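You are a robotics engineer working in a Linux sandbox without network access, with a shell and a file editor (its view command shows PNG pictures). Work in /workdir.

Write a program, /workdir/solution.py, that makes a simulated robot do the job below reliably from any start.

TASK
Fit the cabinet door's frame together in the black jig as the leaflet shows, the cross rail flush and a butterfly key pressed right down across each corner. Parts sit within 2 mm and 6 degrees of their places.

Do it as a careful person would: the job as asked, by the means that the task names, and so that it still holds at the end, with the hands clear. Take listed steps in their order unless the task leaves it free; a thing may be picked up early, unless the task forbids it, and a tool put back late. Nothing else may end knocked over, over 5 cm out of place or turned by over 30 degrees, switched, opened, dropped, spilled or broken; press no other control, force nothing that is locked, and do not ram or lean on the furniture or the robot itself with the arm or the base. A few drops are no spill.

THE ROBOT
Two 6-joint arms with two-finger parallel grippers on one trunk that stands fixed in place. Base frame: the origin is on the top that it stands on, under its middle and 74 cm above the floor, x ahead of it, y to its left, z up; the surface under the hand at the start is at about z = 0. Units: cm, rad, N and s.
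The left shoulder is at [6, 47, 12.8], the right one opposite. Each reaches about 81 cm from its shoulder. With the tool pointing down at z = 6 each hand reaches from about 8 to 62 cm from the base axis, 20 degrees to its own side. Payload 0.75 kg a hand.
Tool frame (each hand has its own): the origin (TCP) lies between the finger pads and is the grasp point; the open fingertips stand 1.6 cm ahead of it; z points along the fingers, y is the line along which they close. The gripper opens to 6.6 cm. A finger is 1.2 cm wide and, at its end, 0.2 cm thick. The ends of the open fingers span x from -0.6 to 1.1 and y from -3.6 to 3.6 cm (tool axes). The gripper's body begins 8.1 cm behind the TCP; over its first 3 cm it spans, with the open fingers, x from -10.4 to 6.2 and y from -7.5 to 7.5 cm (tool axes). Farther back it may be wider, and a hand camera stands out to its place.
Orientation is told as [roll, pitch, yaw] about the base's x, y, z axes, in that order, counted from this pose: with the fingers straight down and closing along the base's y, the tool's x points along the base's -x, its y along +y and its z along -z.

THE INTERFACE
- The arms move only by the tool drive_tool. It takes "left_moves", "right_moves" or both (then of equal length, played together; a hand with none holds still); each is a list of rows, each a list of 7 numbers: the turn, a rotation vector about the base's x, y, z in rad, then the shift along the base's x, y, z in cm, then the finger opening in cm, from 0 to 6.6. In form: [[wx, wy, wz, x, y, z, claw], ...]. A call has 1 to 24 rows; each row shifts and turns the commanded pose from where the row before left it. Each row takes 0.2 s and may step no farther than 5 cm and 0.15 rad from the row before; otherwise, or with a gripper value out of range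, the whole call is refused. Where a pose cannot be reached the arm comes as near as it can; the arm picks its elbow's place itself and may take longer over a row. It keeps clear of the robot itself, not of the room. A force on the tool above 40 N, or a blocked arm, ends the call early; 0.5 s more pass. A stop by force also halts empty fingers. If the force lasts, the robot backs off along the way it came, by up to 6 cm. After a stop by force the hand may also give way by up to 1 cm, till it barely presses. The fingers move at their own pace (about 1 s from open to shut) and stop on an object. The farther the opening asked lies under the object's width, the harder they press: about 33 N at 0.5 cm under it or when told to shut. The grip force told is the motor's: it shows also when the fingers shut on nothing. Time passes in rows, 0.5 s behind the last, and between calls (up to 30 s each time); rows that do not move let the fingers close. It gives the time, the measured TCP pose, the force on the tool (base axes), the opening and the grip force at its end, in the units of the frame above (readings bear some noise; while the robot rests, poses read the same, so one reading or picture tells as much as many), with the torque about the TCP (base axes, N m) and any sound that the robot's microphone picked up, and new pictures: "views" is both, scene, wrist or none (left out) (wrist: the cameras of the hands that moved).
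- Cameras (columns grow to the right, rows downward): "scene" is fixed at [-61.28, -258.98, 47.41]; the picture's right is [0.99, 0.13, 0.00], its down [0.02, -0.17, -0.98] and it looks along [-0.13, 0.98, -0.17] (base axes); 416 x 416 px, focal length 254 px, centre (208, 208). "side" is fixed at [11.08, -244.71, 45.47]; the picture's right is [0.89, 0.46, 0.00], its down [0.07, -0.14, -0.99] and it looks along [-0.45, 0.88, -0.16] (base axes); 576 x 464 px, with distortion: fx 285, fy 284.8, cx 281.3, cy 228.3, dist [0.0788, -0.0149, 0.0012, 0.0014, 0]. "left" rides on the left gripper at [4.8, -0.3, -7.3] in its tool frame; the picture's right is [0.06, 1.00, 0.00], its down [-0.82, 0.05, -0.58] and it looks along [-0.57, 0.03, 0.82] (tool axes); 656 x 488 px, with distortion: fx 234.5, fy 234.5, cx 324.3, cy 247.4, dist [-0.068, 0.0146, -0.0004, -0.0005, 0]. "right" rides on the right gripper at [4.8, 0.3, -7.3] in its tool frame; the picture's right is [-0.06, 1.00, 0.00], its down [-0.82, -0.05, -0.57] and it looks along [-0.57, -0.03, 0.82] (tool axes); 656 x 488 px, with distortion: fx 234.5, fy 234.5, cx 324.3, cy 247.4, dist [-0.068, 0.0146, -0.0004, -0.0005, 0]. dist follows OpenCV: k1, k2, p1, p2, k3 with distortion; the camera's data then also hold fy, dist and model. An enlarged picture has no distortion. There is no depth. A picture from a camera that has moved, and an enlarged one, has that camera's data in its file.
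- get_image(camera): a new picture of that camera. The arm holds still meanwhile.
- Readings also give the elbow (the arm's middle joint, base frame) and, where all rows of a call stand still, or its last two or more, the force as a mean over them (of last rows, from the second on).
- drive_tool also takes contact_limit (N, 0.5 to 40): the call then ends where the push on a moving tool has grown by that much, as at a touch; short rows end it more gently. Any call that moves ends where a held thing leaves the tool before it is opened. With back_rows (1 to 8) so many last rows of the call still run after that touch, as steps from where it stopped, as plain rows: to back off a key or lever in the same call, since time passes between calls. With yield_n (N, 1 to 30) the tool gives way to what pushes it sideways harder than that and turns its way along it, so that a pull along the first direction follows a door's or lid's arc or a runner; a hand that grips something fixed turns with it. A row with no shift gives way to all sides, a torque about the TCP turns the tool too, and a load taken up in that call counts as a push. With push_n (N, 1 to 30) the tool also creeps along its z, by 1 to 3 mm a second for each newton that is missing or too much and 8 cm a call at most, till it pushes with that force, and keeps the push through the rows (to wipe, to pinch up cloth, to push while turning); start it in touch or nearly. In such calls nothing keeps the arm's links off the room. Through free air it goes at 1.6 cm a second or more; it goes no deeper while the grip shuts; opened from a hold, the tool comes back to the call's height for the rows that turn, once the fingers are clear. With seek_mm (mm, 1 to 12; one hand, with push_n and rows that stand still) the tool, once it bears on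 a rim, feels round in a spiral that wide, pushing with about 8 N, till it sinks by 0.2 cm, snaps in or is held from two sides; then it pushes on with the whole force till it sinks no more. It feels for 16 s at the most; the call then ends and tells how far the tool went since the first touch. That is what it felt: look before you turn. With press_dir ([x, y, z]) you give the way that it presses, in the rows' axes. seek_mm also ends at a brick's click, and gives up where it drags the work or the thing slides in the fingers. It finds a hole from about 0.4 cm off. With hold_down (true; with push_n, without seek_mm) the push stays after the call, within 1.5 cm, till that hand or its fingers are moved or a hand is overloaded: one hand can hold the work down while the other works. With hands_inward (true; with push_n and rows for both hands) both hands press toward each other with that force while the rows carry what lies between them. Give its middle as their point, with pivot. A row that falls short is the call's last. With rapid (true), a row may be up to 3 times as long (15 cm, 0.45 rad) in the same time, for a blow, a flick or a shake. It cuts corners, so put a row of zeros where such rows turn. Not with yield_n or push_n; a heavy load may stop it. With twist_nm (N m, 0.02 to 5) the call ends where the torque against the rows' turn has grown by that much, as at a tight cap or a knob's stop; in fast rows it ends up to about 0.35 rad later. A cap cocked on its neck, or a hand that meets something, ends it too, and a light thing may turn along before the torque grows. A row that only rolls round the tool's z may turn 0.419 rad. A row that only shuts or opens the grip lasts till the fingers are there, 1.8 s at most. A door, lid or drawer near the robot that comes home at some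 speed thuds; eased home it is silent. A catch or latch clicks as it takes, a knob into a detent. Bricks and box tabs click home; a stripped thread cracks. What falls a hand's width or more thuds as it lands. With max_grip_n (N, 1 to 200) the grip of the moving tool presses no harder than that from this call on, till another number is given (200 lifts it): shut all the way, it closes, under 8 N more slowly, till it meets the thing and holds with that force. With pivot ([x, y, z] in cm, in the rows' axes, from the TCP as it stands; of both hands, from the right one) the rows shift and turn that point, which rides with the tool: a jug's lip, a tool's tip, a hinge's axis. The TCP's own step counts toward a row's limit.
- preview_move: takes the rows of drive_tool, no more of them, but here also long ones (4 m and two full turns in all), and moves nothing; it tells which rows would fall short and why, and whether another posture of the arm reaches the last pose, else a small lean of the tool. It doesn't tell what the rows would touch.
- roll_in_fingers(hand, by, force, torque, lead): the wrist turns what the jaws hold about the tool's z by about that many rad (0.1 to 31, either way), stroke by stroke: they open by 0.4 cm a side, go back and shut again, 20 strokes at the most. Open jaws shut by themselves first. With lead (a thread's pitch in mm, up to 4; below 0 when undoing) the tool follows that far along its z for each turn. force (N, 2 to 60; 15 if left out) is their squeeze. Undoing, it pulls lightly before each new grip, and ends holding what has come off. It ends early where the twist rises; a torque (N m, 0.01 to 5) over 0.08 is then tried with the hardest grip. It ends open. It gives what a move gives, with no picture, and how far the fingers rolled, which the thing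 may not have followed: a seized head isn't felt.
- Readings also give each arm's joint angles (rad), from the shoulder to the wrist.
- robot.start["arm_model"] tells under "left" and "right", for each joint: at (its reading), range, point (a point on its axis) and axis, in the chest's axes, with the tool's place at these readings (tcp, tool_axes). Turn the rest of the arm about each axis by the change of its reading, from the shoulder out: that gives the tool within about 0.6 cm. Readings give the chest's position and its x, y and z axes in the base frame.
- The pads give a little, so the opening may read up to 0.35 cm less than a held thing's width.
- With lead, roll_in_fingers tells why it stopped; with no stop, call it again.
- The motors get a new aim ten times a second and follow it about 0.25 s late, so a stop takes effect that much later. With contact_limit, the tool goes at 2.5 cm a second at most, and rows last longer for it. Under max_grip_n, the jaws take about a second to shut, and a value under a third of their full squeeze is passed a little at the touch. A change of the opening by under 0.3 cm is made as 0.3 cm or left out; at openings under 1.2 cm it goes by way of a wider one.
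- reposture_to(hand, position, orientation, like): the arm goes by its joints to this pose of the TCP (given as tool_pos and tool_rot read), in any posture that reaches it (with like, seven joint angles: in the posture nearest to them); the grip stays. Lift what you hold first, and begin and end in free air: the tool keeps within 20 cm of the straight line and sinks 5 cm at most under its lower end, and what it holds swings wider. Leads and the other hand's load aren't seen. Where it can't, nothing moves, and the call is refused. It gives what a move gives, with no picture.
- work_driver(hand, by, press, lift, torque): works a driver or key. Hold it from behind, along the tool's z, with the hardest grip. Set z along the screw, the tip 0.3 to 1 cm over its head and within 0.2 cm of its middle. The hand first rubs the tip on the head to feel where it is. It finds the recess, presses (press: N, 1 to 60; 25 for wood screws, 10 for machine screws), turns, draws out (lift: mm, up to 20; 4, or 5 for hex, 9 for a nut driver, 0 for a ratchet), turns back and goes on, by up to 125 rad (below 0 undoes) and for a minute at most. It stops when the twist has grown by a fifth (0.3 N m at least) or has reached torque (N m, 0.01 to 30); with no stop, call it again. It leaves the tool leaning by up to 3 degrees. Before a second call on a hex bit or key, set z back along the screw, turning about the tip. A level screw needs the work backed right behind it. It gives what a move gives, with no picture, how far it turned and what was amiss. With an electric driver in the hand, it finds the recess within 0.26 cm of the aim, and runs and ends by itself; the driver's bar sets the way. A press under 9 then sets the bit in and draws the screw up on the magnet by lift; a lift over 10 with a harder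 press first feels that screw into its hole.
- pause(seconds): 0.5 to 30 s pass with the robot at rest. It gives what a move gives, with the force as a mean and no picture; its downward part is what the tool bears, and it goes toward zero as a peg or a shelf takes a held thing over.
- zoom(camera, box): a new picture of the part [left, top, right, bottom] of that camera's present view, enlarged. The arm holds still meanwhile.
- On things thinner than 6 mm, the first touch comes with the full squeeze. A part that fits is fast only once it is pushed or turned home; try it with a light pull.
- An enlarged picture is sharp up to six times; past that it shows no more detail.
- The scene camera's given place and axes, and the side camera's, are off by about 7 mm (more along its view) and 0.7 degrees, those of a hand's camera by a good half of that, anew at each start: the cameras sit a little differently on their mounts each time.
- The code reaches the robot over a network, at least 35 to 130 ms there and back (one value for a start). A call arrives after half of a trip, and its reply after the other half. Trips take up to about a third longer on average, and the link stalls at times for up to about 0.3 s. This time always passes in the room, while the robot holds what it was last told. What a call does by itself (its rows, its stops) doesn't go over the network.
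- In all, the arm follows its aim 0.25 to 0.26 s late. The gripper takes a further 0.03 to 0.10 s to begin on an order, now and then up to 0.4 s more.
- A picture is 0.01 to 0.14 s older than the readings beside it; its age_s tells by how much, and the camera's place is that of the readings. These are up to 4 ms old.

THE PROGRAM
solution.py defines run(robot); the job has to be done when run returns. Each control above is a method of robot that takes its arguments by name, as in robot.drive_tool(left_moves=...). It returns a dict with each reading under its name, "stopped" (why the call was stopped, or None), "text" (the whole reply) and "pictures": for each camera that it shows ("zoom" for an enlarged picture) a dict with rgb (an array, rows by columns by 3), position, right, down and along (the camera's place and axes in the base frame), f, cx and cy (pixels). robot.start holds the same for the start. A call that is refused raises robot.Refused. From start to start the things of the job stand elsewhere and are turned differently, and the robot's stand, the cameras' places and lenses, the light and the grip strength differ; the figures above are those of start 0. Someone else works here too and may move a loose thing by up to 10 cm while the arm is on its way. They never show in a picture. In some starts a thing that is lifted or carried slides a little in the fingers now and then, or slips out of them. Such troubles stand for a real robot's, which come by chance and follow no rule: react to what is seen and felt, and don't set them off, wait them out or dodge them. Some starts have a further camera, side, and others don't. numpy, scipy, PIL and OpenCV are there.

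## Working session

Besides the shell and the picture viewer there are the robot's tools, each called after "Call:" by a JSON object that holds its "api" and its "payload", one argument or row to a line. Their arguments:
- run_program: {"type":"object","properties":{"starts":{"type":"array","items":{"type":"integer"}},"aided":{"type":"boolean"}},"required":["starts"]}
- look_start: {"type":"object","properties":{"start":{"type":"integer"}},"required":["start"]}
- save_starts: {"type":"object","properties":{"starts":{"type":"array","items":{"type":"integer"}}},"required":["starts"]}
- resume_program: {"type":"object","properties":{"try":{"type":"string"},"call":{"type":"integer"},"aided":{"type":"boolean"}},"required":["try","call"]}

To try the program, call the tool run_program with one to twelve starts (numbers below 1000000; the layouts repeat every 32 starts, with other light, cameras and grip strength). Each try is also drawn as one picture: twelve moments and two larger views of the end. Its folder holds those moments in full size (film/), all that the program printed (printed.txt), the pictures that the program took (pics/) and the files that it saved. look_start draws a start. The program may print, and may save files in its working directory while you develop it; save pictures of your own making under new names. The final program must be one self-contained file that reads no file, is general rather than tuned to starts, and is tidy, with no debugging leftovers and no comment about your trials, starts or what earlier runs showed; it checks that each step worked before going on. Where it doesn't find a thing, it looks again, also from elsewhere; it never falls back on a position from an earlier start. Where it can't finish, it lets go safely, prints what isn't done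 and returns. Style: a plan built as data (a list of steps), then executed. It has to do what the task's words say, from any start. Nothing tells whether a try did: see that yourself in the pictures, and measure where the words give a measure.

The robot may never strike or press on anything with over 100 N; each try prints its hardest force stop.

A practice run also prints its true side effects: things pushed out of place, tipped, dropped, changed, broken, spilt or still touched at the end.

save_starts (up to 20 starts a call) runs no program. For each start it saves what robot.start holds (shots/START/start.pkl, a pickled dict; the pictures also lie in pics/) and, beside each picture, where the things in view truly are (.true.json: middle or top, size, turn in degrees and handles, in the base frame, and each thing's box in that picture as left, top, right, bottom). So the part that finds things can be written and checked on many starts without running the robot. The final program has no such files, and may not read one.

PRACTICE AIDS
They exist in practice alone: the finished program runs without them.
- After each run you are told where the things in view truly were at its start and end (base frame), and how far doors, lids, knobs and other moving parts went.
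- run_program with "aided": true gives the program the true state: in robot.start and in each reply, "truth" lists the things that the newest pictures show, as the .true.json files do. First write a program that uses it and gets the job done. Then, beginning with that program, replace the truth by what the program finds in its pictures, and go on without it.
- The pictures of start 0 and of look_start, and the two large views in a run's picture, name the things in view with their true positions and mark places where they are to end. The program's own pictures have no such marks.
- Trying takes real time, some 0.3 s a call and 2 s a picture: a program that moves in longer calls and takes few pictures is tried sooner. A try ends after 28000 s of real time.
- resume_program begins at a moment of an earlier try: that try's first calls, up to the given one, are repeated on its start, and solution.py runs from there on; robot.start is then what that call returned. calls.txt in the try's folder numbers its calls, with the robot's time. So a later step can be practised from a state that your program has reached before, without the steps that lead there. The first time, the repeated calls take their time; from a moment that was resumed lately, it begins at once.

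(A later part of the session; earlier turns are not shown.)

View /workdir/tmp/m0.png

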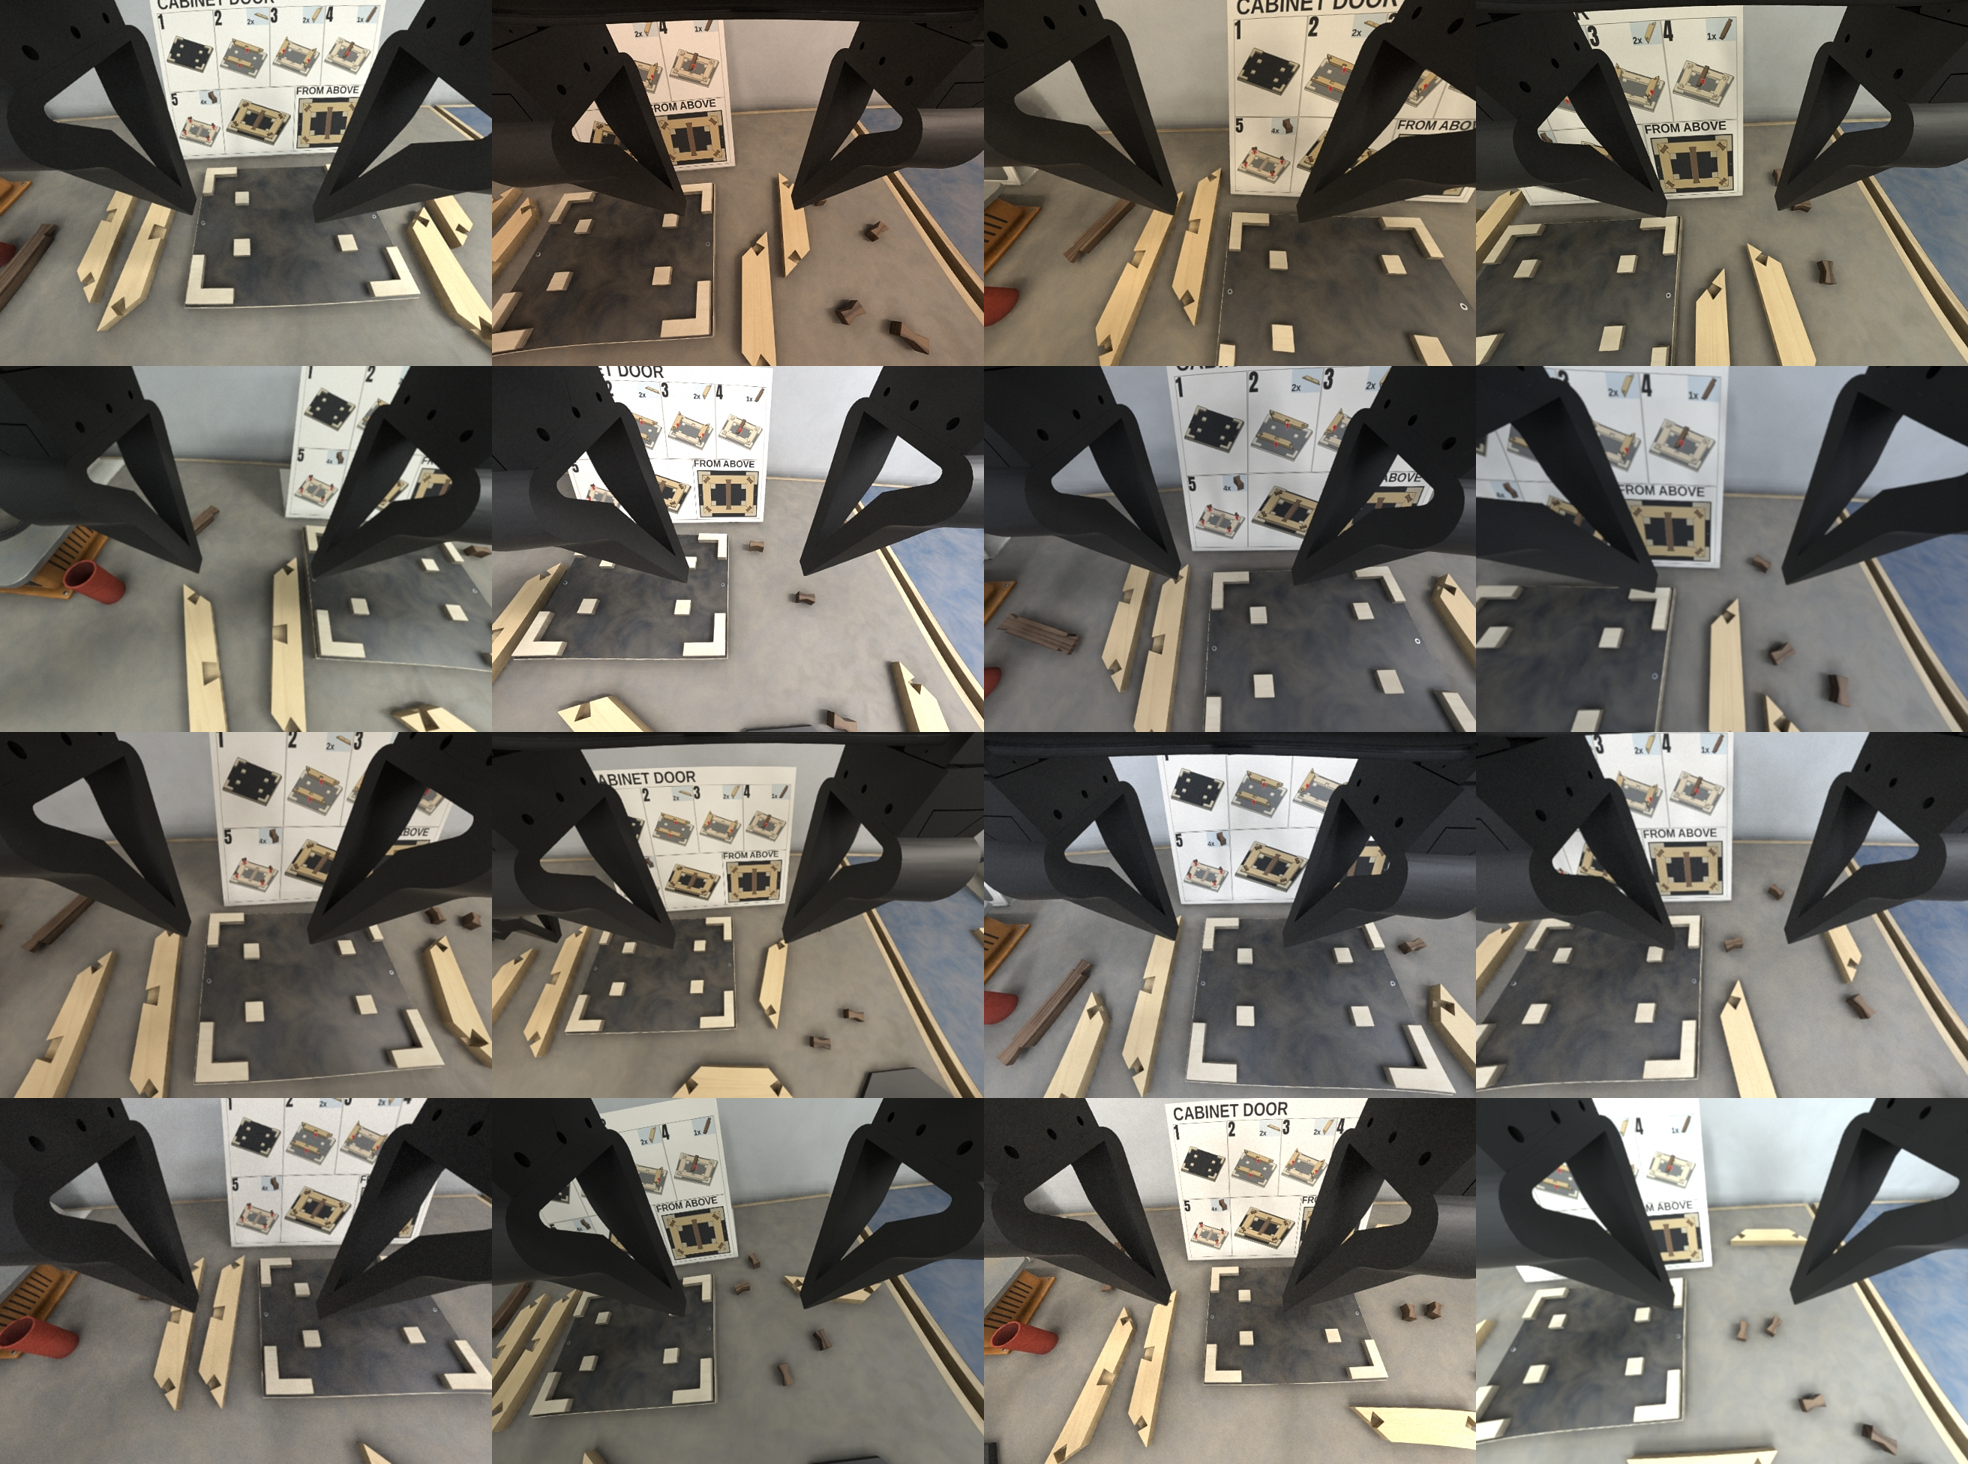

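View /workdir/tmp/m2.png

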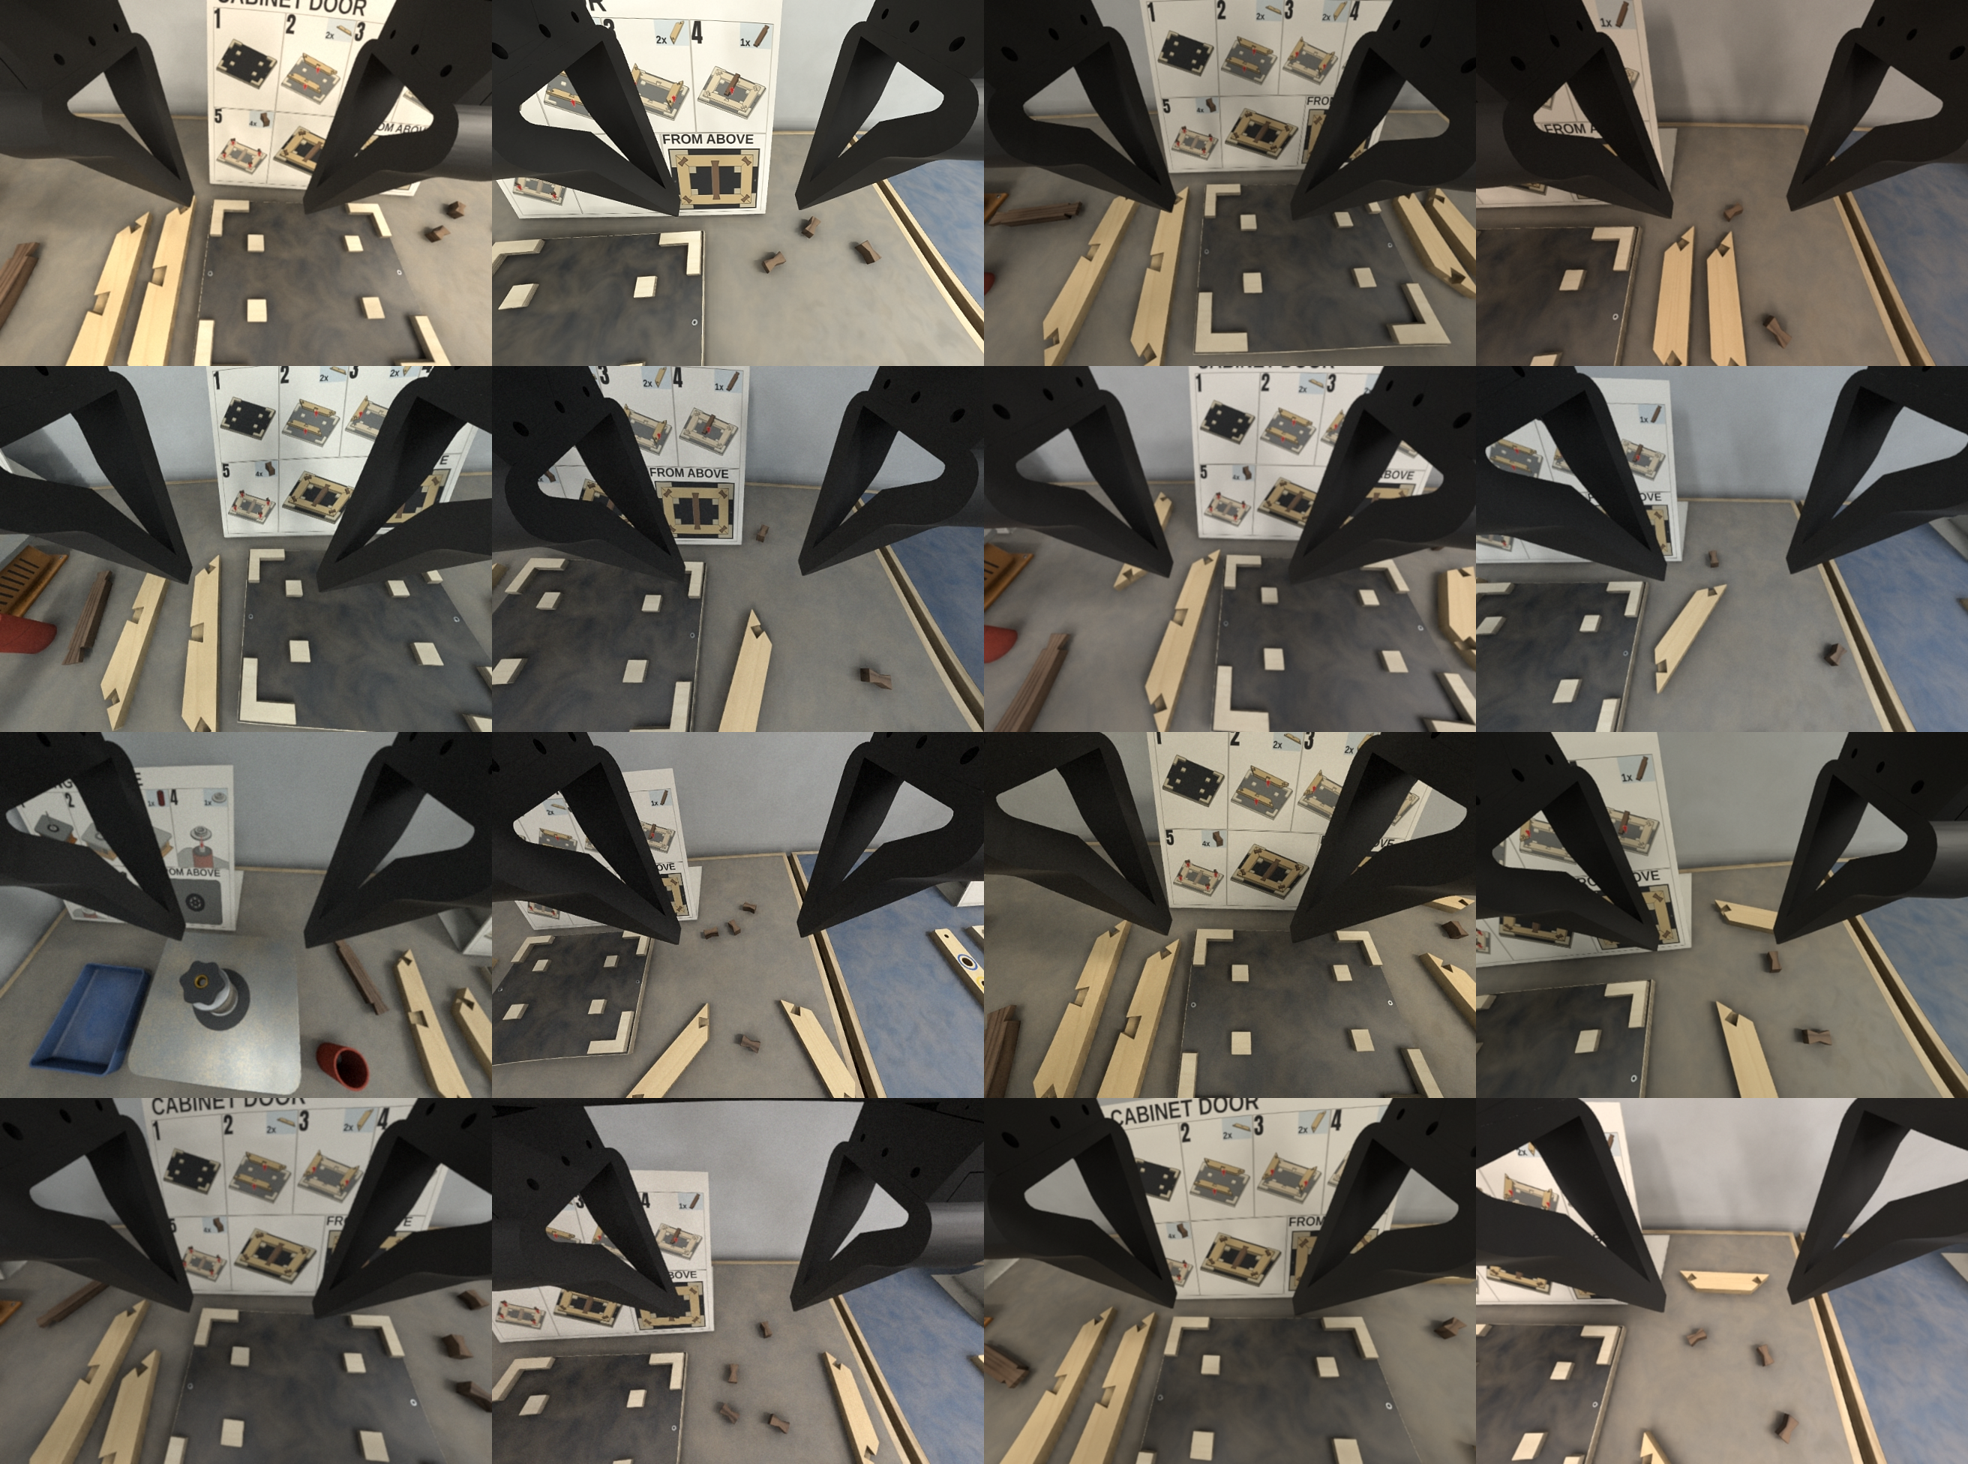

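```bash
cd /workdir; cat > solution.py <<'E'
import numpy as np, pickle
def run(robot):
    out=[]
    def z(cam,box):
        r=robot.zoom(camera=cam,box=box); p=r['pictures']['zoom']
        print(cam,box,p['rgb'].shape,{k:v for k,v in p.items() if k!='rgb'})
        print(r['text'])
        out.append(r)
    z('left',[140,270,470,488])
    z('left',[160,365,300,488])
    z('left',[290,365,450,488])
    z('left',[260,275,440,375])
    z('right',[335,260,445,360])
    z('left',[300,60,430,190])
    z('left',[410,30,560,230])
    z('left',[560,50,656,200])
    z('right',[140,40,220,100])
    z('right',[220,100,340,260])
    pickle.dump(out,open('out.pkl','wb'))
E
```

```text
(no output)
```

Call:
{"api": "run_program", "payload": {
  "starts": [0],
  "aided": true
}}

```text
start 0: the program ran to its end; ended at 1 s after 10 calls; force stops 0; side effects: none; picture: runs/003_start0/film.png
truly, at the start (base frame, cm): long maple rail middle [34.6, 17.5, 0.9], turned 175.0 degrees; long maple rail middle [37.6, 25.2, 0.9], turned 1.0 degrees; short maple side middle [28.0, -26.0, 0.9], turned -5.0 degrees; short maple side middle [39.4, -33.7, 0.9], turned 172.0 degrees; walnut cross rail middle [28.7, 37.5, 0.9], turned 178.0 degrees; walnut butterfly key middle [25.3, -38.2, 1.0], turned 110.0 degrees; walnut butterfly key middle [22.2, -44.6, 1.0], turned 51.0 degrees; walnut butterfly key middle [35.6, -47.4, 1.0], turned 120.0 degrees; walnut butterfly key middle [43.2, -39.6, 1.0], turned 5.0 degrees; cabinet door leaflet middle [62.0, -3.3, 13.3], turned -89.0 degrees
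truly, at the end (base frame, cm): long maple rail middle [34.6, 17.5, 0.9], turned 175.0 degrees; long maple rail middle [37.6, 25.2, 0.9], turned 1.0 degrees; short maple side middle [28.0, -26.0, 0.9], turned -5.0 degrees; short maple side middle [39.4, -33.7, 0.9], turned 172.0 degrees; walnut cross rail middle [28.7, 37.5, 0.9], turned 178.0 degrees; walnut butterfly key middle [25.3, -38.2, 1.0], turned 110.0 degrees; walnut butterfly key middle [22.2, -44.6, 1.0], turned 51.0 degrees; walnut butterfly key middle [35.6, -47.4, 1.0], turned 120.0 degrees; walnut butterfly key middle [43.2, -39.6, 1.0], turned 5.0 degrees; cabinet door leaflet middle [62.0, -3.3, 13.3], turned -89.0 degrees
56, 3) {'position': array([23.99,  1.54, 28.65]), 'right': array([-0.0527,  0.9984,  0.0204]), 'down': array([0.8233, 0.0318, 0.5668]), 'along': array([ 0.5652,  0.0467, -0.8236]), 'f': 821.0, 'cx': 154.2, 'cy': -419.4, 'age_s': 0.104}
3.50 times; it has an f, cx and cy of its own
left [260, 275, 440, 375] (489, 656, 3) {'position': array([23.99,  1.54, 28.65]), 'right': array([-0.0527,  0.9984,  0.0204]), 'down': array([0.8233, 0.0318, 0.5667]), 'along': array([ 0.5652,  0.0467, -0.8236]), 'f': 827.4, 'cx': 232.4, 'cy': -37.9, 'age_s': 0.107}
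3.53 times; it has an f, cx and cy of its own
right [335, 260, 445, 360] (489, 656, 3) {'position': array([ 28.61, -24.91,  28.98]), 'right': array([ 0.0526,  0.9985, -0.0132]), 'down': array([ 0.8251, -0.0361,  0.5639]), 'along': array([ 0.5626, -0.0406, -0.8258]), 'f': 1103.6, 'cx': 9.0, 'cy': -59.5, 'age_s': 0.116}
4.71 times; it has an f, cx and cy of its own
left [300, 60, 430, 190] (489, 656, 3) {'position': array([23.99,  1.54, 28.65]), 'right': array([-0.0527,  0.9984,  0.0204]), 'down': array([0.8233, 0.0318, 0.5667]), 'along': array([ 0.5652,  0.0467, -0.8236]), 'f': 820.5, 'cx': 177.2, 'cy': 690.3, 'age_s': 0.128}
3.50 times; it has an f, cx and cy of its own
left [410, 30, 560, 230] (489, 656, 3) {'position': array([23.99,  1.54, 28.65]), 'right': array([-0.0527,  0.9984,  0.0204]), 'down': array([0.8233, 0.0318, 0.5667]), 'along': array([ 0.5652,  0.0467, -0.8236]), 'f': 524.9, 'cx': -55.7, 'cy': 527.9, 'age_s': 0.111}
2.24 times; it has an f, cx and cy of its own
left [560, 50, 656, 200] (489, 656, 3) {'position': array([23.99,  1.54, 28.65]), 'right': array([-0.0527,  0.9984,  0.0204]), 'down': array([0.8233, 0.0318, 0.5667]), 'along': array([ 0.5652,  0.0467, -0.8236]), 'f': 700.2, 'cx': -427.3, 'cy': 638.9, 'age_s': 0.105}
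2.99 times; it has an f, cx and cy of its own
right [140, 40, 220, 100] (489, 656, 3) {'position': array([ 28.61, -24.91,  28.98]), 'right': array([ 0.0526,  0.9985, -0.0132]), 'down': array([ 0.8251, -0.0361,  0.5639]), 'along': array([ 0.5626, -0.0406, -0.8258]), 'f': 1640.0, 'cx': 1398.4, 'cy': 1558.3, 'age_s': 0.124}
6.99 times; it has an f, cx and cy of its own
right [220, 100, 340, 260] (489, 656, 3) {'position': array([ 28.61, -24.91,  28.98]), 'right': array([ 0.0526,  0.9985, -0.0132]), 'down': array([ 0.8251, -0.0361,  0.5639]), 'along': array([ 0.5626, -0.0406, -0.8258]), 'f': 691.5, 'cx': 463.4, 'cy': 450.9, 'age_s': 0.117}
2.95 times; it has an f, cx and cy of its own
```

```bash
cd /workdir; ls -R runs/003_start0; cat runs/003_start0/calls.txt; cat > tmp/mont.py <<'E'
import sys
from PIL import Image
# usage: mont.py out cols scale rot files...
out=sys.argv[1]; cols=int(sys.argv[2]); sc=float(sys.argv[3]); rot=int(sys.argv[4]); fs=sys.argv[5:]
ims=[Image.open(f).convert('RGB') for f in fs]
if rot: ims=[i.rotate(180) for i in ims]
w=int(max(i.width for i in ims)*sc); h=int(max(i.height for i in ims)*sc)
W=Image.new('RGB',(w*cols,h*((len(ims)+cols-1)//cols)))
for k,i in enumerate(ims):
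    W.paste(i.resize((int(i.width*sc),int(i.height*sc)),Image.LANCZOS),((k%cols)*w,(k//cols)*h))
W.save(out)
E
python3 tmp/mont.py tmp/a.png 3 1 1 runs/003_start0/pics/*zoom*.png
```

```text
runs/003_start0:
calls.txt
film
film.png
out.pkl
pics
printed.txt
solution.py

runs/003_start0/film:
00_0s.png
01_0s.png
02_0s.png
03_0s.png
04_0s.png
05_0s.png
06_1s.png
07_1s.png
08_1s.png
09_1s.png
10_1s.png
11_1s.png

runs/003_start0/pics:
000_left.json
000_left.png
000_right.json
000_right.png
000_scene.json
000_scene.png
000_side.json
000_side.png
001_zoom.json
001_zoom.png
002_zoom.json
002_zoom.png
003_zoom.json
003_zoom.png
004_zoom.json
004_zoom.png
005_zoom.json
005_zoom.png
006_zoom.json
006_zoom.png
007_zoom.json
007_zoom.png
008_zoom.json
008_zoom.png
009_zoom.json
009_zoom.png
010_zoom.json
010_zoom.png
1 0.1 s zoom
2 0.1 s zoom
3 0.2 s zoom
4 0.3 s zoom
5 0.3 s zoom
6 0.4 s zoom
7 0.4 s zoom
8 0.5 s zoom
9 0.6 s zoom
10 0.6 s zoom
```

View /workdir/tmp/a.png

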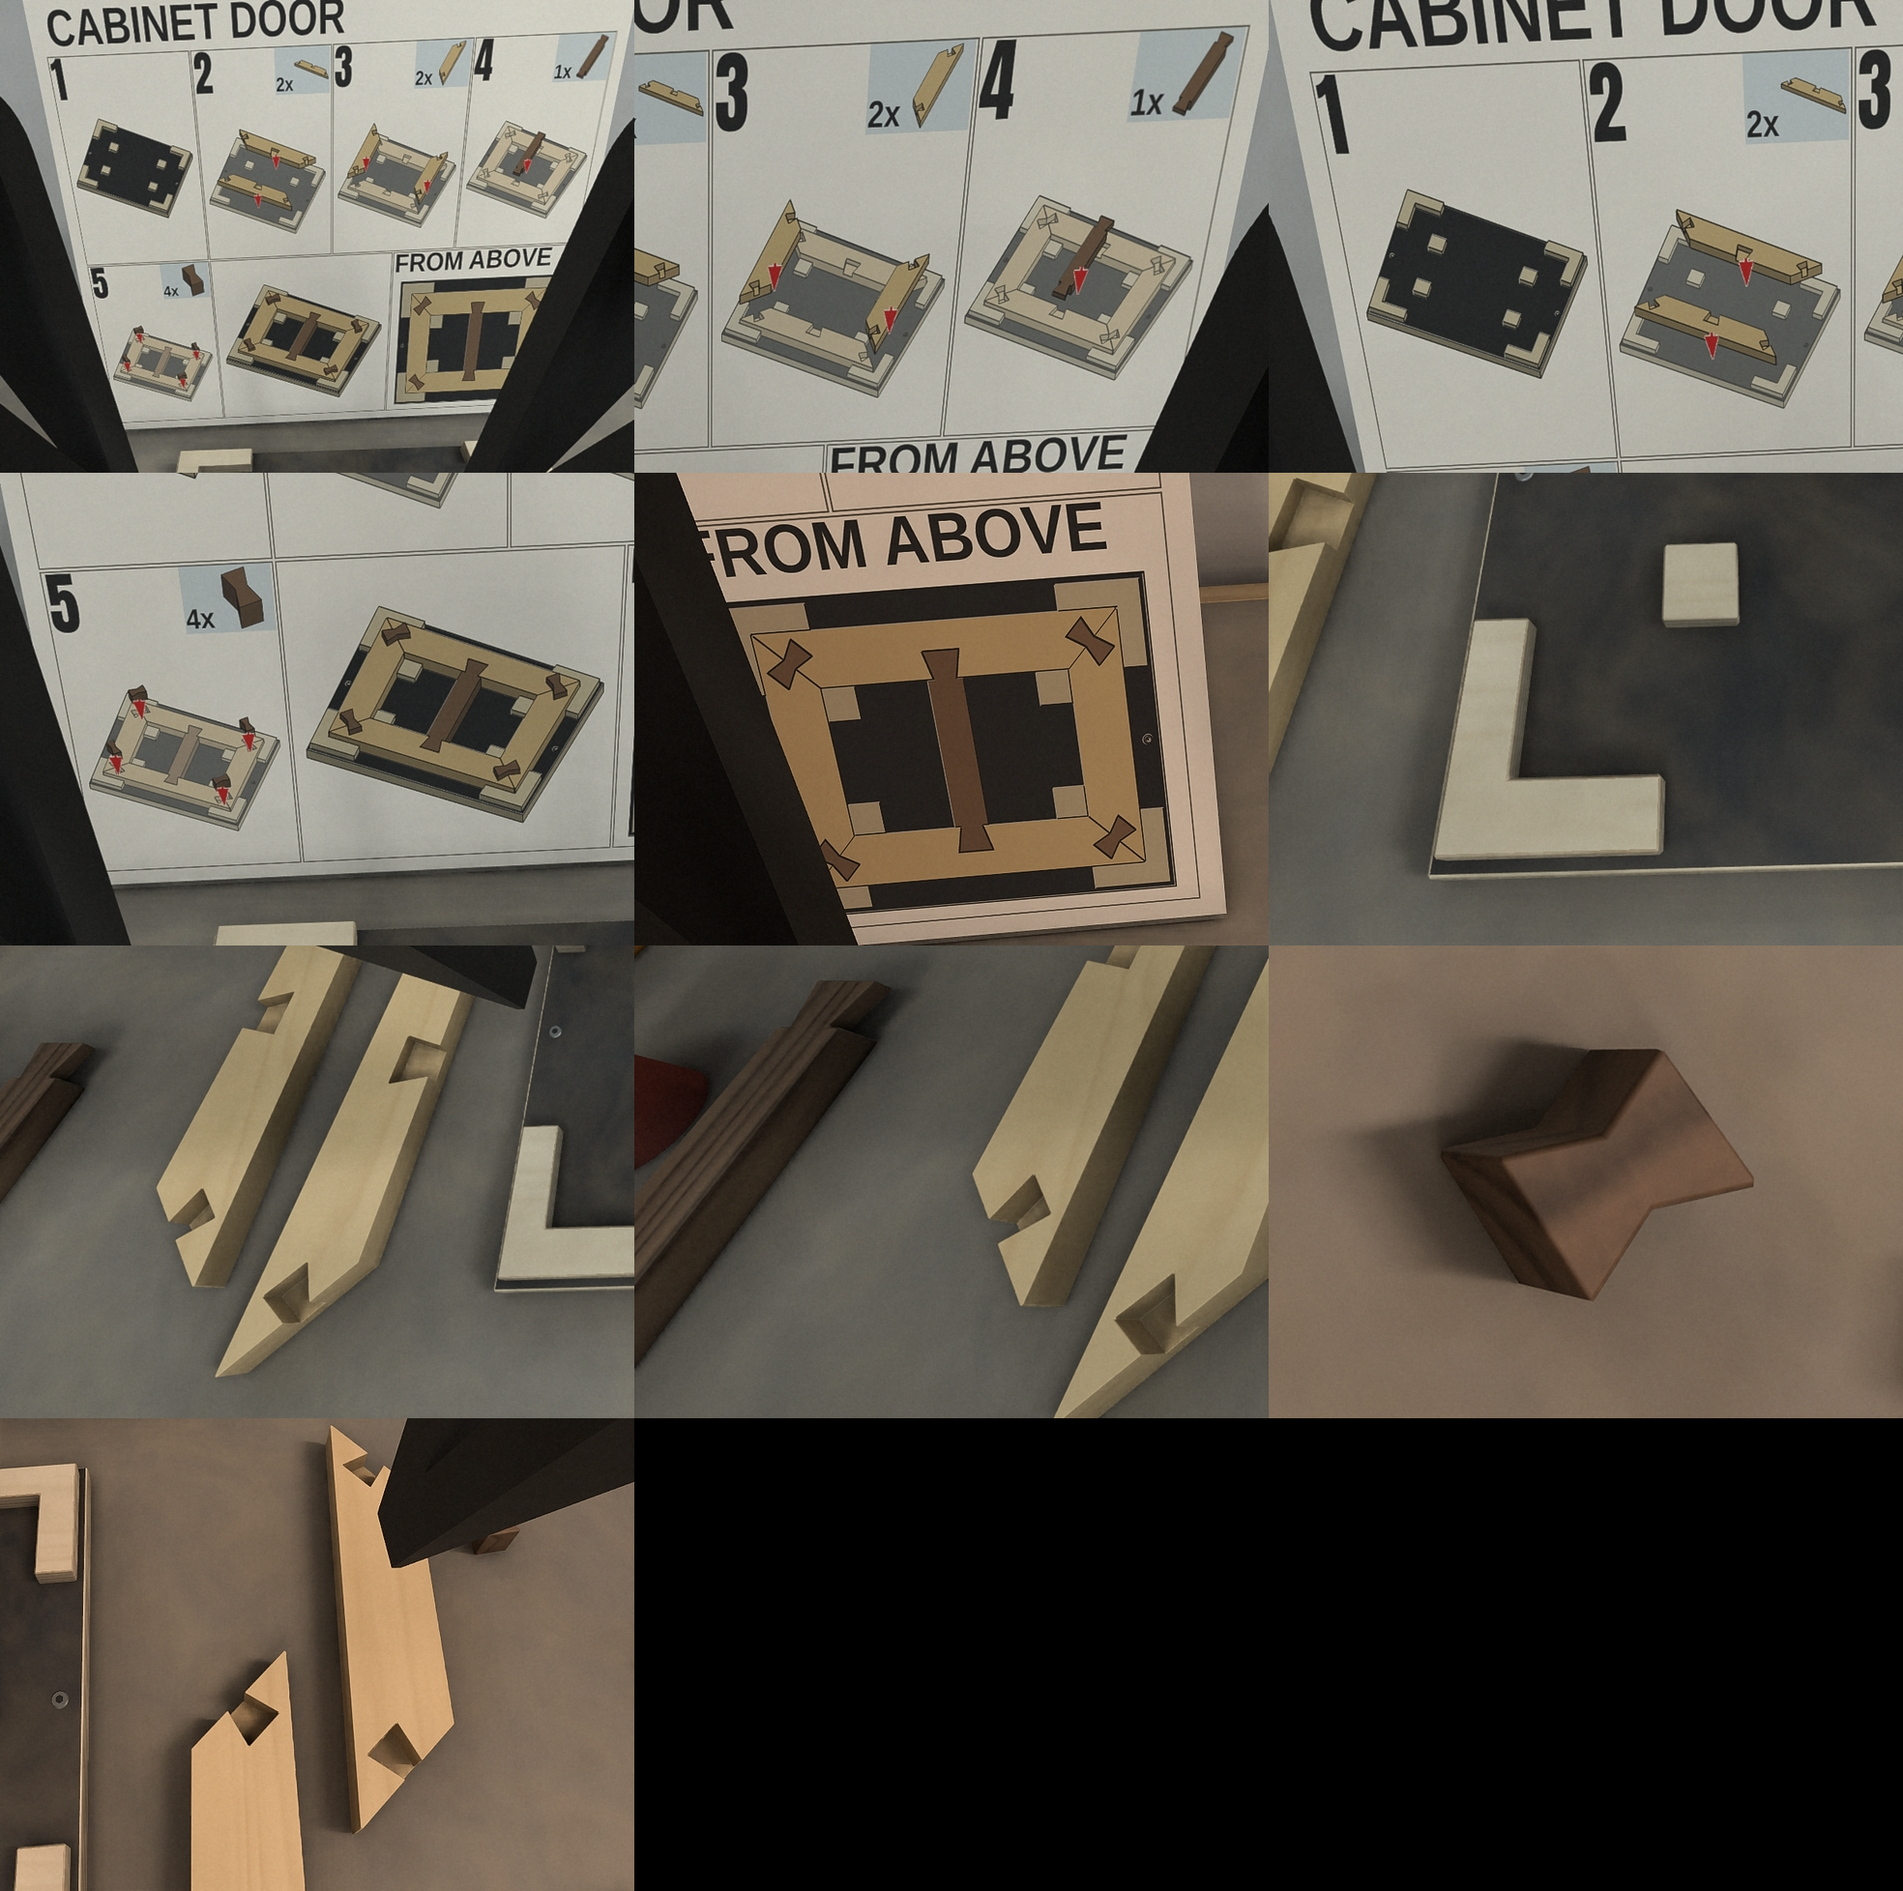

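View /workdir/runs/003_start0/film.png

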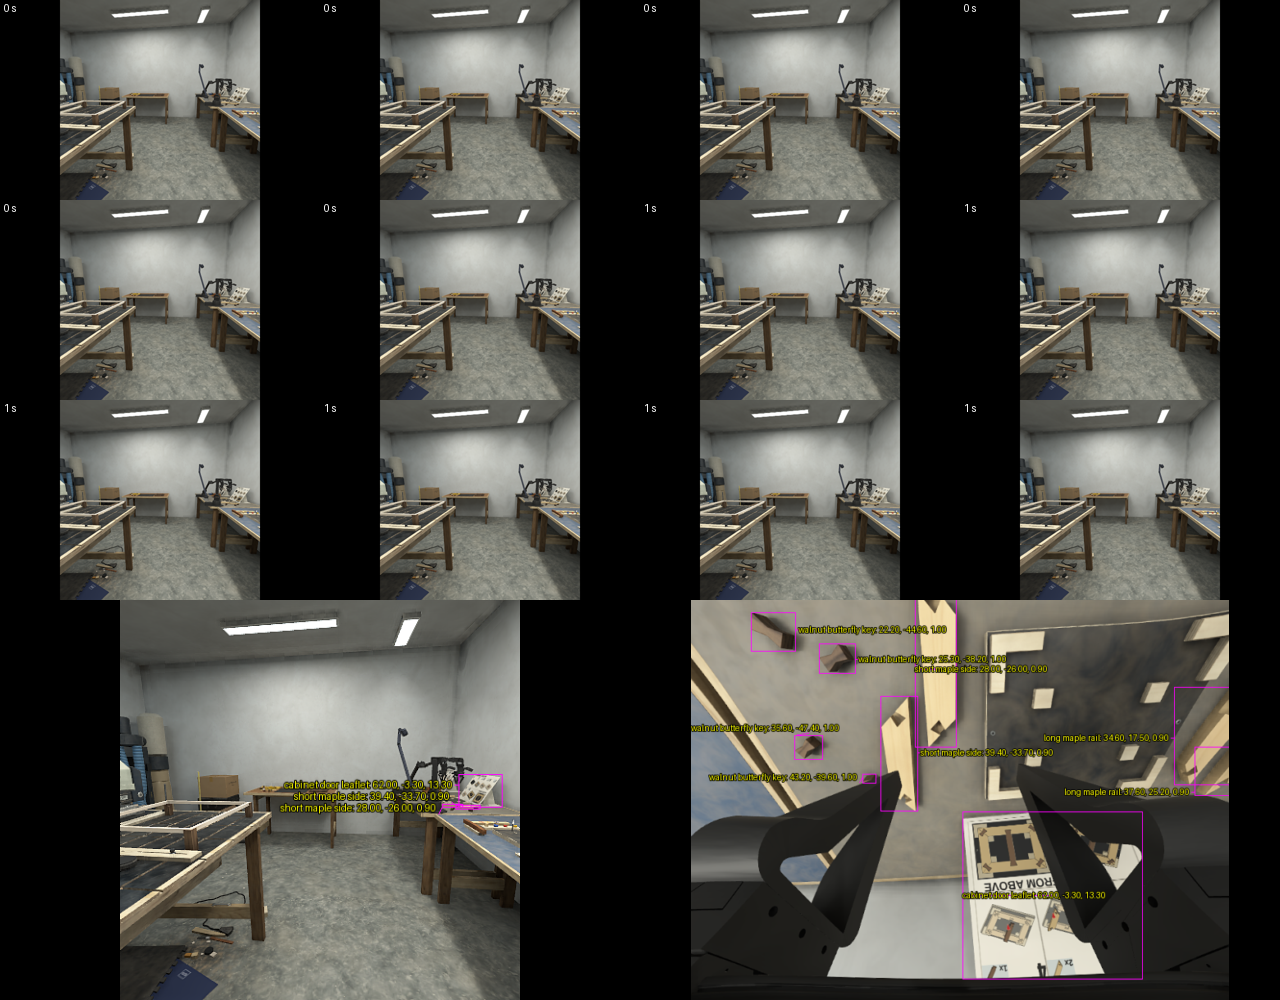

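```bash
cd /workdir; mkdir -p dev; cat > dev/xlib.py <<'E'
import numpy as np, pickle, time
from scipy.spatial.transform import Rotation as Rot
R0=np.diag([-1.,1,-1])
def rpy2R(r): return Rot.from_euler('xyz',r).as_matrix()@R0
class X:
    def __init__(s,robot):
        s.r=robot; s.last=dict(robot.start); s.log=[]; s.grip={'left':6.6,'right':6.6}
    def upd(s,r,tag=''):
        for k,v in r.items():
            if k!='pictures': s.last[k]=v
        s.log.append((tag,dict(s.last),r.get('pictures')))
        return r
    def pose(s,h): return np.array(s.last[h+'_tool_pos']),rpy2R(s.last[h+'_tool_rot'])
    def drive(s,h,rows,tag='',**kw):
        return s.upd(s.r.drive_tool(**{h+'_moves':[list(map(float,x)) for x in rows]},**kw),tag)
    def go(s,h,p,R,n=None,**kw):
        p0,Rr=s.pose(h); d=np.array(p)-p0; w=Rot.from_matrix(R@Rr.T).as_rotvec()
        n=n or int(max(np.linalg.norm(d)/3,np.linalg.norm(w)/.12,1))+1
        rows=[[*(w/n),*(d/n),s.grip[h]]]*n
        while rows:
            r=s.drive(h,rows[:24],'go',**kw); rows=rows[24:]
        print('go',h,np.round(p,2),'->',s.last[h+'_tool_pos'],s.last[h+'_tool_rot'],r['stopped'],s.last[h+'_contact_force'])
        return r
    def img(s,h,tag=''): return s.upd(s.r.get_image(camera=h),tag)['pictures'][h]
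    def zoom(s,h,box,tag=''): return s.upd(s.r.zoom(camera=h,box=[int(b) for b in box]),tag)['pictures']['zoom']
    def zoom_on(s,h,pic,P,half,tag=''):
        d=np.array(P)-pic['position']; z=d@pic['along']; u=pic['f']*(d@pic['right'])/z+pic['cx']; v=pic['f']*(d@pic['down'])/z+pic['cy']
        r=pic['f']*half/z
        return s.zoom(h,[max(0,u-r*1.33),max(0,v-r),min(656,u+r*1.33),min(488,v+r)],tag)
    def save(s): pickle.dump(s.log,open('log.pkl','wb'))
E
cat dev/xlib.py > solution.py; cat >> solution.py <<'E'
def run(robot):
    x=X(robot); t0=time.time()
    x.go('left',[28,22,18],rpy2R([0,0,0]))
    x.go('right',[33,-12,10],rpy2R([0,0,0]))
    print(x.log[-1][1]['text'])
    h='right'
    def step(d,n=1):
        p0,Ra=x.pose(h)
        r=x.drive(h,[[0,0,0,*(np.array(d)/n),6.6]]*n)
        p1,Rb=x.pose(h)
        print('step',d,'got',np.round(p1-p0,2),'rot',np.round(Rot.from_matrix(Rb@Ra.T).as_rotvec(),3),'F',r[h+'_contact_force'],'t',r['time'],round(time.time()-t0,1))
    for i in range(3): step([0,0,0])
    for ax in range(3):
        for sg in (1,-1):
            for i in range(8):
                d=[0,0,0]; d[ax]=.1*sg; step(d)
    for ax in range(3):
        for sg in (1,-1):
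            for i in range(2):
                d=[0,0,0]; d[ax]=1*sg; step(d)
    p=x.img(h,'jig'); print(time.time()-t0)
    print(x.log[-1][1]['text'])
    x.save()
E
```

```text
(no output)
```

Call:
{"api": "run_program", "payload": {
  "starts": [0],
  "aided": true
}}

```text
start 0: the program ran to its end; ended at 52 s after 66 calls; force stops 0; side effects: none; picture: runs/004_start0/film.png
truly, at the start (base frame, cm): long maple rail middle [34.6, 17.5, 0.9], turned 175.0 degrees; long maple rail middle [37.6, 25.2, 0.9], turned 1.0 degrees; short maple side middle [28.0, -26.0, 0.9], turned -5.0 degrees; short maple side middle [39.4, -33.7, 0.9], turned 172.0 degrees; walnut cross rail middle [28.7, 37.5, 0.9], turned 178.0 degrees; walnut butterfly key middle [25.3, -38.2, 1.0], turned 110.0 degrees; walnut butterfly key middle [22.2, -44.6, 1.0], turned 51.0 degrees; walnut butterfly key middle [35.6, -47.4, 1.0], turned 120.0 degrees; walnut butterfly key middle [43.2, -39.6, 1.0], turned 5.0 degrees; cabinet door leaflet middle [62.0, -3.3, 13.3], turned -89.0 degrees
truly, at the end (base frame, cm): long maple rail middle [34.6, 17.5, 0.9], turned 175.0 degrees; long maple rail middle [37.6, 25.2, 0.9], turned 1.0 degrees; short maple side middle [28.0, -26.0, 0.9], turned -5.0 degrees; short maple side middle [39.4, -33.7, 0.9], turned 172.0 degrees; walnut cross rail middle [28.7, 37.5, 0.9], turned 178.0 degrees; walnut butterfly key middle [25.3, -38.2, 1.0], turned 110.0 degrees; walnut butterfly key middle [22.2, -44.6, 1.0], turned 51.0 degrees; walnut butterfly key middle [35.6, -47.4, 1.0], turned 120.0 degrees; walnut butterfly key middle [43.2, -39.6, 1.0], turned 5.0 degrees; new sanding sleeve middle [31.0, 43.5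, 3.8], turned -90.0 degrees; cabinet door leaflet middle [62.0, -3.3, 13.3], turned -89.0 degrees; worn sanding sleeve middle [38.0, 61.0, 12.4], turned -90.0 degrees
 0.   ] F [0.5, 2.4, -4.1] t 33.0 13.2
step [0, 0, 0.1] got [-0.02 -0.06  0.02] rot [-0.004  0.002  0.   ] F [-0.8, 0.8, -4.2] t 33.7 13.5
step [0, 0, 0.1] got [0.02 0.   0.05] rot [ 0.002 -0.002 -0.   ] F [0.9, 3.5, -3.4] t 34.6 13.8
step [0, 0, 0.1] got [-0.05 -0.06  0.08] rot [-0.003  0.002  0.   ] F [-0.7, 0.7, -4.8] t 35.3 14.0
step [0, 0, 0.1] got [ 0.01 -0.01  0.12] rot [ 0.003 -0.002 -0.   ] F [0.9, 2.3, -4.3] t 36.1 14.3
step [0, 0, 0.1] got [-0.01 -0.03  0.08] rot [-0.002  0.001  0.   ] F [0.0, -0.1, -4.5] t 36.9 14.5
step [0, 0, -0.1] got [0.02 0.02 0.02] rot [ 0.    -0.001 -0.   ] F [0.7, 2.2, -2.2] t 37.6 14.7
step [0, 0, -0.1] got [0.06 0.09 0.03] rot [ 0.004 -0.002 -0.   ] F [1.0, 4.1, -1.5] t 38.4 15.2
step [0, 0, -0.1] got [0.03 0.03 0.01] rot [ 0.003 -0.002 -0.   ] F [1.9, 3.6, -0.7] t 39.1 15.4
step [0, 0, -0.1] got [ 0.02  0.03 -0.02] rot [ 0.002 -0.002 -0.   ] F [1.4, 2.8, -0.7] t 39.9 15.6
step [0, 0, -0.1] got [0.04 0.04 0.01] rot [ 0.002 -0.002 -0.   ] F [2.9, 3.6, 0.1] t 40.6 15.8
step [0, 0, -0.1] got [ 0.   -0.01  0.  ] rot [0. 0. 0.] F [2.0, 4.9, 0.0] t 41.4 16.0
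step [0, 0, -0.1] got [0.09 0.07 0.02] rot [ 0.005 -0.003 -0.001] F [3.3, 5.7, 0.8] t 42.2 16.2
step [0, 0, -0.1] got [ 0.03  0.03 -0.01] rot [ 0.002 -0.001  0.   ] F [2.8, 4.9, 1.6] t 42.9 16.5
step [1, 0, 0] got [ 0.75 -0.31  0.06] rot [-0.002  0.001 -0.001] F [-7.0, -7.0, -1.3] t 43.7 17.0
step [1, 0, 0] got [ 0.95 -0.07 -0.03] rot [-0.     0.    -0.001] F [-6.2, -7.3, -1.4] t 44.4 17.3
step [-1, 0, 0] got [-0.39  0.13 -0.3 ] rot [-0.004  0.004  0.004] F [6.4, 6.2, 1.1] t 45.2 17.7
step [-1, 0, 0] got [-1.1   0.04 -0.29] rot [-0.005  0.004  0.003] F [8.1, 8.5, -0.3] t 46.0 18.0
step [0, 1, 0] got [-0.16  0.67  0.55] rot [ 0.009 -0.008 -0.002] F [-5.3, -8.2, -1.1] t 46.7 18.3
step [0, 1, 0] got [ 0.03  0.99 -0.02] rot [ 0.    -0.     0.002] F [-5.9, -8.8, -1.9] t 47.5 18.5
step [0, -1, 0] got [-0.26 -0.46 -0.68] rot [-0.009  0.007 -0.004] F [5.7, 9.3, -1.2] t 48.2 18.8
step [0, -1, 0] got [ 0.11 -1.05  0.19] rot [-0.    -0.002 -0.002] F [5.3, 9.4, -0.5] t 49.0 19.3
step [0, 0, 1] got [-0.23 -0.34  0.43] rot [-0.009  0.007  0.   ] F [0.1, 0.2, -4.6] t 49.8 19.6
step [0, 0, 1] got [0.03 0.04 0.93] rot [ 0.     0.002 -0.   ] F [-0.3, 1.4, -5.3] t 50.5 19.8
step [0, 0, -1] got [ 0.24  0.31 -0.11] rot [ 0.016 -0.014 -0.   ] F [4.2, 6.4, 1.0] t 51.3 20.1
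step [0, 0, -1] got [ 0.    0.   -0.58] rot [ 0.007 -0.005  0.   ] F [1.8, 2.2, 2.3] t 52.0 20.4
22.07218360900879
taken
```

```bash
cd /workdir; head -48 runs/004_start0/printed.txt; ls runs/004_start0/pics
```

```text
go left [28 22 18] -> [27.97, 21.76, 18.44] [0.0, 0.003, 0.004] None [4.6, -5.9, 0.5]
go right [ 33 -12  10] -> [32.56, -12.63, 9.92] [-0.014, 0.005, 0.0] None [-5.1, -7.6, -0.7]
time: 3.7
left_tool_pos: [27.89, 21.84, 18.38]
left_tool_rot: [0.0, 0.003, 0.002]
left_contact_force: [4.4, -6.4, 2.5]
left_torque: [0.09, 0.03, 0.12]
left_grip_width: 6.6
left_gripper_force: 0.0
left_joint angles: [0.852, -0.072, 0.0, 1.803, 0.003, 1.412, 0.853]
left_elbow: [8.5, 44.11, 43.21]
right_tool_pos: [32.56, -12.63, 9.92]
right_tool_rot: [-0.014, 0.005, 0.0]
right_contact_force: [-5.1, -7.6, -0.7]
right_torque: [-0.06, 0.12, 0.1]
right_grip_width: 6.6
right_gripper_force: 0.1
right_joint angles: [0.915, 0.325, 0.0, 1.566, -0.003, 1.265, 0.915]
right_elbow: [15.28, -34.91, 39.3]
right joints allow a turn about the tool's z of: [2.094, -3.84]
chest position: [0.0, 0.01, 12.82]
chest axes: [[1.0, 0.0, 0.0], [0.0, 1.0, 0.0], [0.0, 0.0, 1.0]]
step [0, 0, 0] got [ 0.04  0.04 -0.04] rot [0. 0. 0.] F [-5.6, -8.2, -0.7] t 4.5 1.7
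step [0, 0, 0] got [0.01 0.01 0.01] rot [ 0.002 -0.001 -0.   ] F [-5.1, -6.3, -0.6] t 5.2 2.0
step [0, 0, 0] got [0.01 0.   0.02] rot [0. 0. 0.] F [-4.8, -6.8, -1.5] t 6.0 2.5
step [0.1, 0, 0] got [ 0.09  0.1  -0.01] rot [0. 0. 0.] F [-6.8, -7.5, -1.4] t 6.7 2.8
step [0.1, 0, 0] got [ 0.07  0.09 -0.13] rot [0. 0. 0.] F [-5.5, -7.7, -1.3] t 7.5 3.0
step [0.1, 0, 0] got [ 0.09  0.12 -0.01] rot [0. 0. 0.] F [-6.7, -7.8, -0.9] t 8.3 3.3
step [0.1, 0, 0] got [0.05 0.07 0.  ] rot [ 0.001 -0.002 -0.   ] F [-7.1, -7.2, -1.4] t 9.1 3.7
step [0.1, 0, 0] got [0.12 0.02 0.11] rot [ 0.003 -0.    -0.002] F [-6.6, -7.0, -1.7] t 9.9 4.0
step [0.1, 0, 0] got [ 0.07 -0.04 -0.07] rot [-0.002  0.     0.   ] F [-6.9, -6.2, -0.5] t 10.7 4.3
step [0.1, 0, 0] got [ 0.18 -0.02  0.  ] rot [0. 0. 0.] F [-6.9, -6.8, -1.7] t 11.4 4.8
step [0.1, 0, 0] got [0.07 0.08 0.01] rot [0. 0. 0.] F [-6.4, -6.6, -2.1] t 12.2 5.1
step [-0.1, 0, 0] got [ 0.04 -0.04 -0.02] rot [ 0.002 -0.    -0.   ] F [-4.1, -5.0, -1.6] t 12.9 5.4
step [-0.1, 0, 0] got [0. 0. 0.] rot [0. 0. 0.] F [-2.3, -2.1, -0.2] t 13.7 5.7
step [-0.1, 0, 0] got [ 0.01 -0.01  0.  ] rot [0. 0. 0.] F [0.9, -0.8, 0.6] t 14.4 6.0
step [-0.1, 0, 0] got [-0.01  0.    0.  ] rot [0. 0. 0.] F [0.0, -1.0, 0.8] t 15.2 6.3
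step [-0.1, 0, 0] got [ 0.01  0.01 -0.01] rot [0. 0. 0.] F [2.5, 2.8, 1.3] t 16.0 6.5
step [-0.1, 0, 0] got [-0.1   0.02 -0.07] rot [-0.     0.     0.002] F [5.3, 5.2, 1.3] t 16.7 7.0
step [-0.1, 0, 0] got [-0.09  0.   -0.05] rot [-0.003 -0.     0.002] F [5.1, 4.6, 1.2] t 17.5 7.2
step [-0.1, 0, 0] got [-0.09  0.01 -0.04] rot [-0.001  0.001  0.   ] F [5.6, 6.1, 0.0] t 18.2 7.5
step [0, 0.1, 0] got [-0.06  0.05  0.  ] rot [ 0.    -0.    -0.002] F [2.2, 2.5, 0.2] t 19.0 7.8
step [0, 0.1, 0] got [-0.05  0.04  0.  ] rot [0. 0. 0.] F [2.7, 1.2, -0.5] t 19.8 8.0
step [0, 0.1, 0] got [-0.06  0.04  0.02] rot [0. 0. 0.] F [-0.9, -3.3, -1.0] t 20.5 8.3
step [0, 0.1, 0] got [-0.02 -0.01  0.01] rot [0. 0. 0.] F [-4.2, -5.2, -2.4] t 21.3 8.6
step [0, 0.1, 0] got [-0.03  0.07  0.03] rot [0. 0. 0.] F [-4.8, -7.8, -2.0] t 22.1 9.1
step [0, 0.1, 0] got [-0.06  0.12  0.1 ] rot [ 0.001 -0.001 -0.   ] F [-4.7, -7.8, -1.7] t 22.9 9.4
step [0, 0.1, 0] got [0.06 0.08 0.01] rot [0. 0. 0.] F [-5.8, -8.5, -1.7] t 23.7 9.6
000_left.json
000_left.png
000_right.json
000_right.png
000_scene.json
000_scene.png
000_side.json
000_side.png
075_right.json
075_right.png
```

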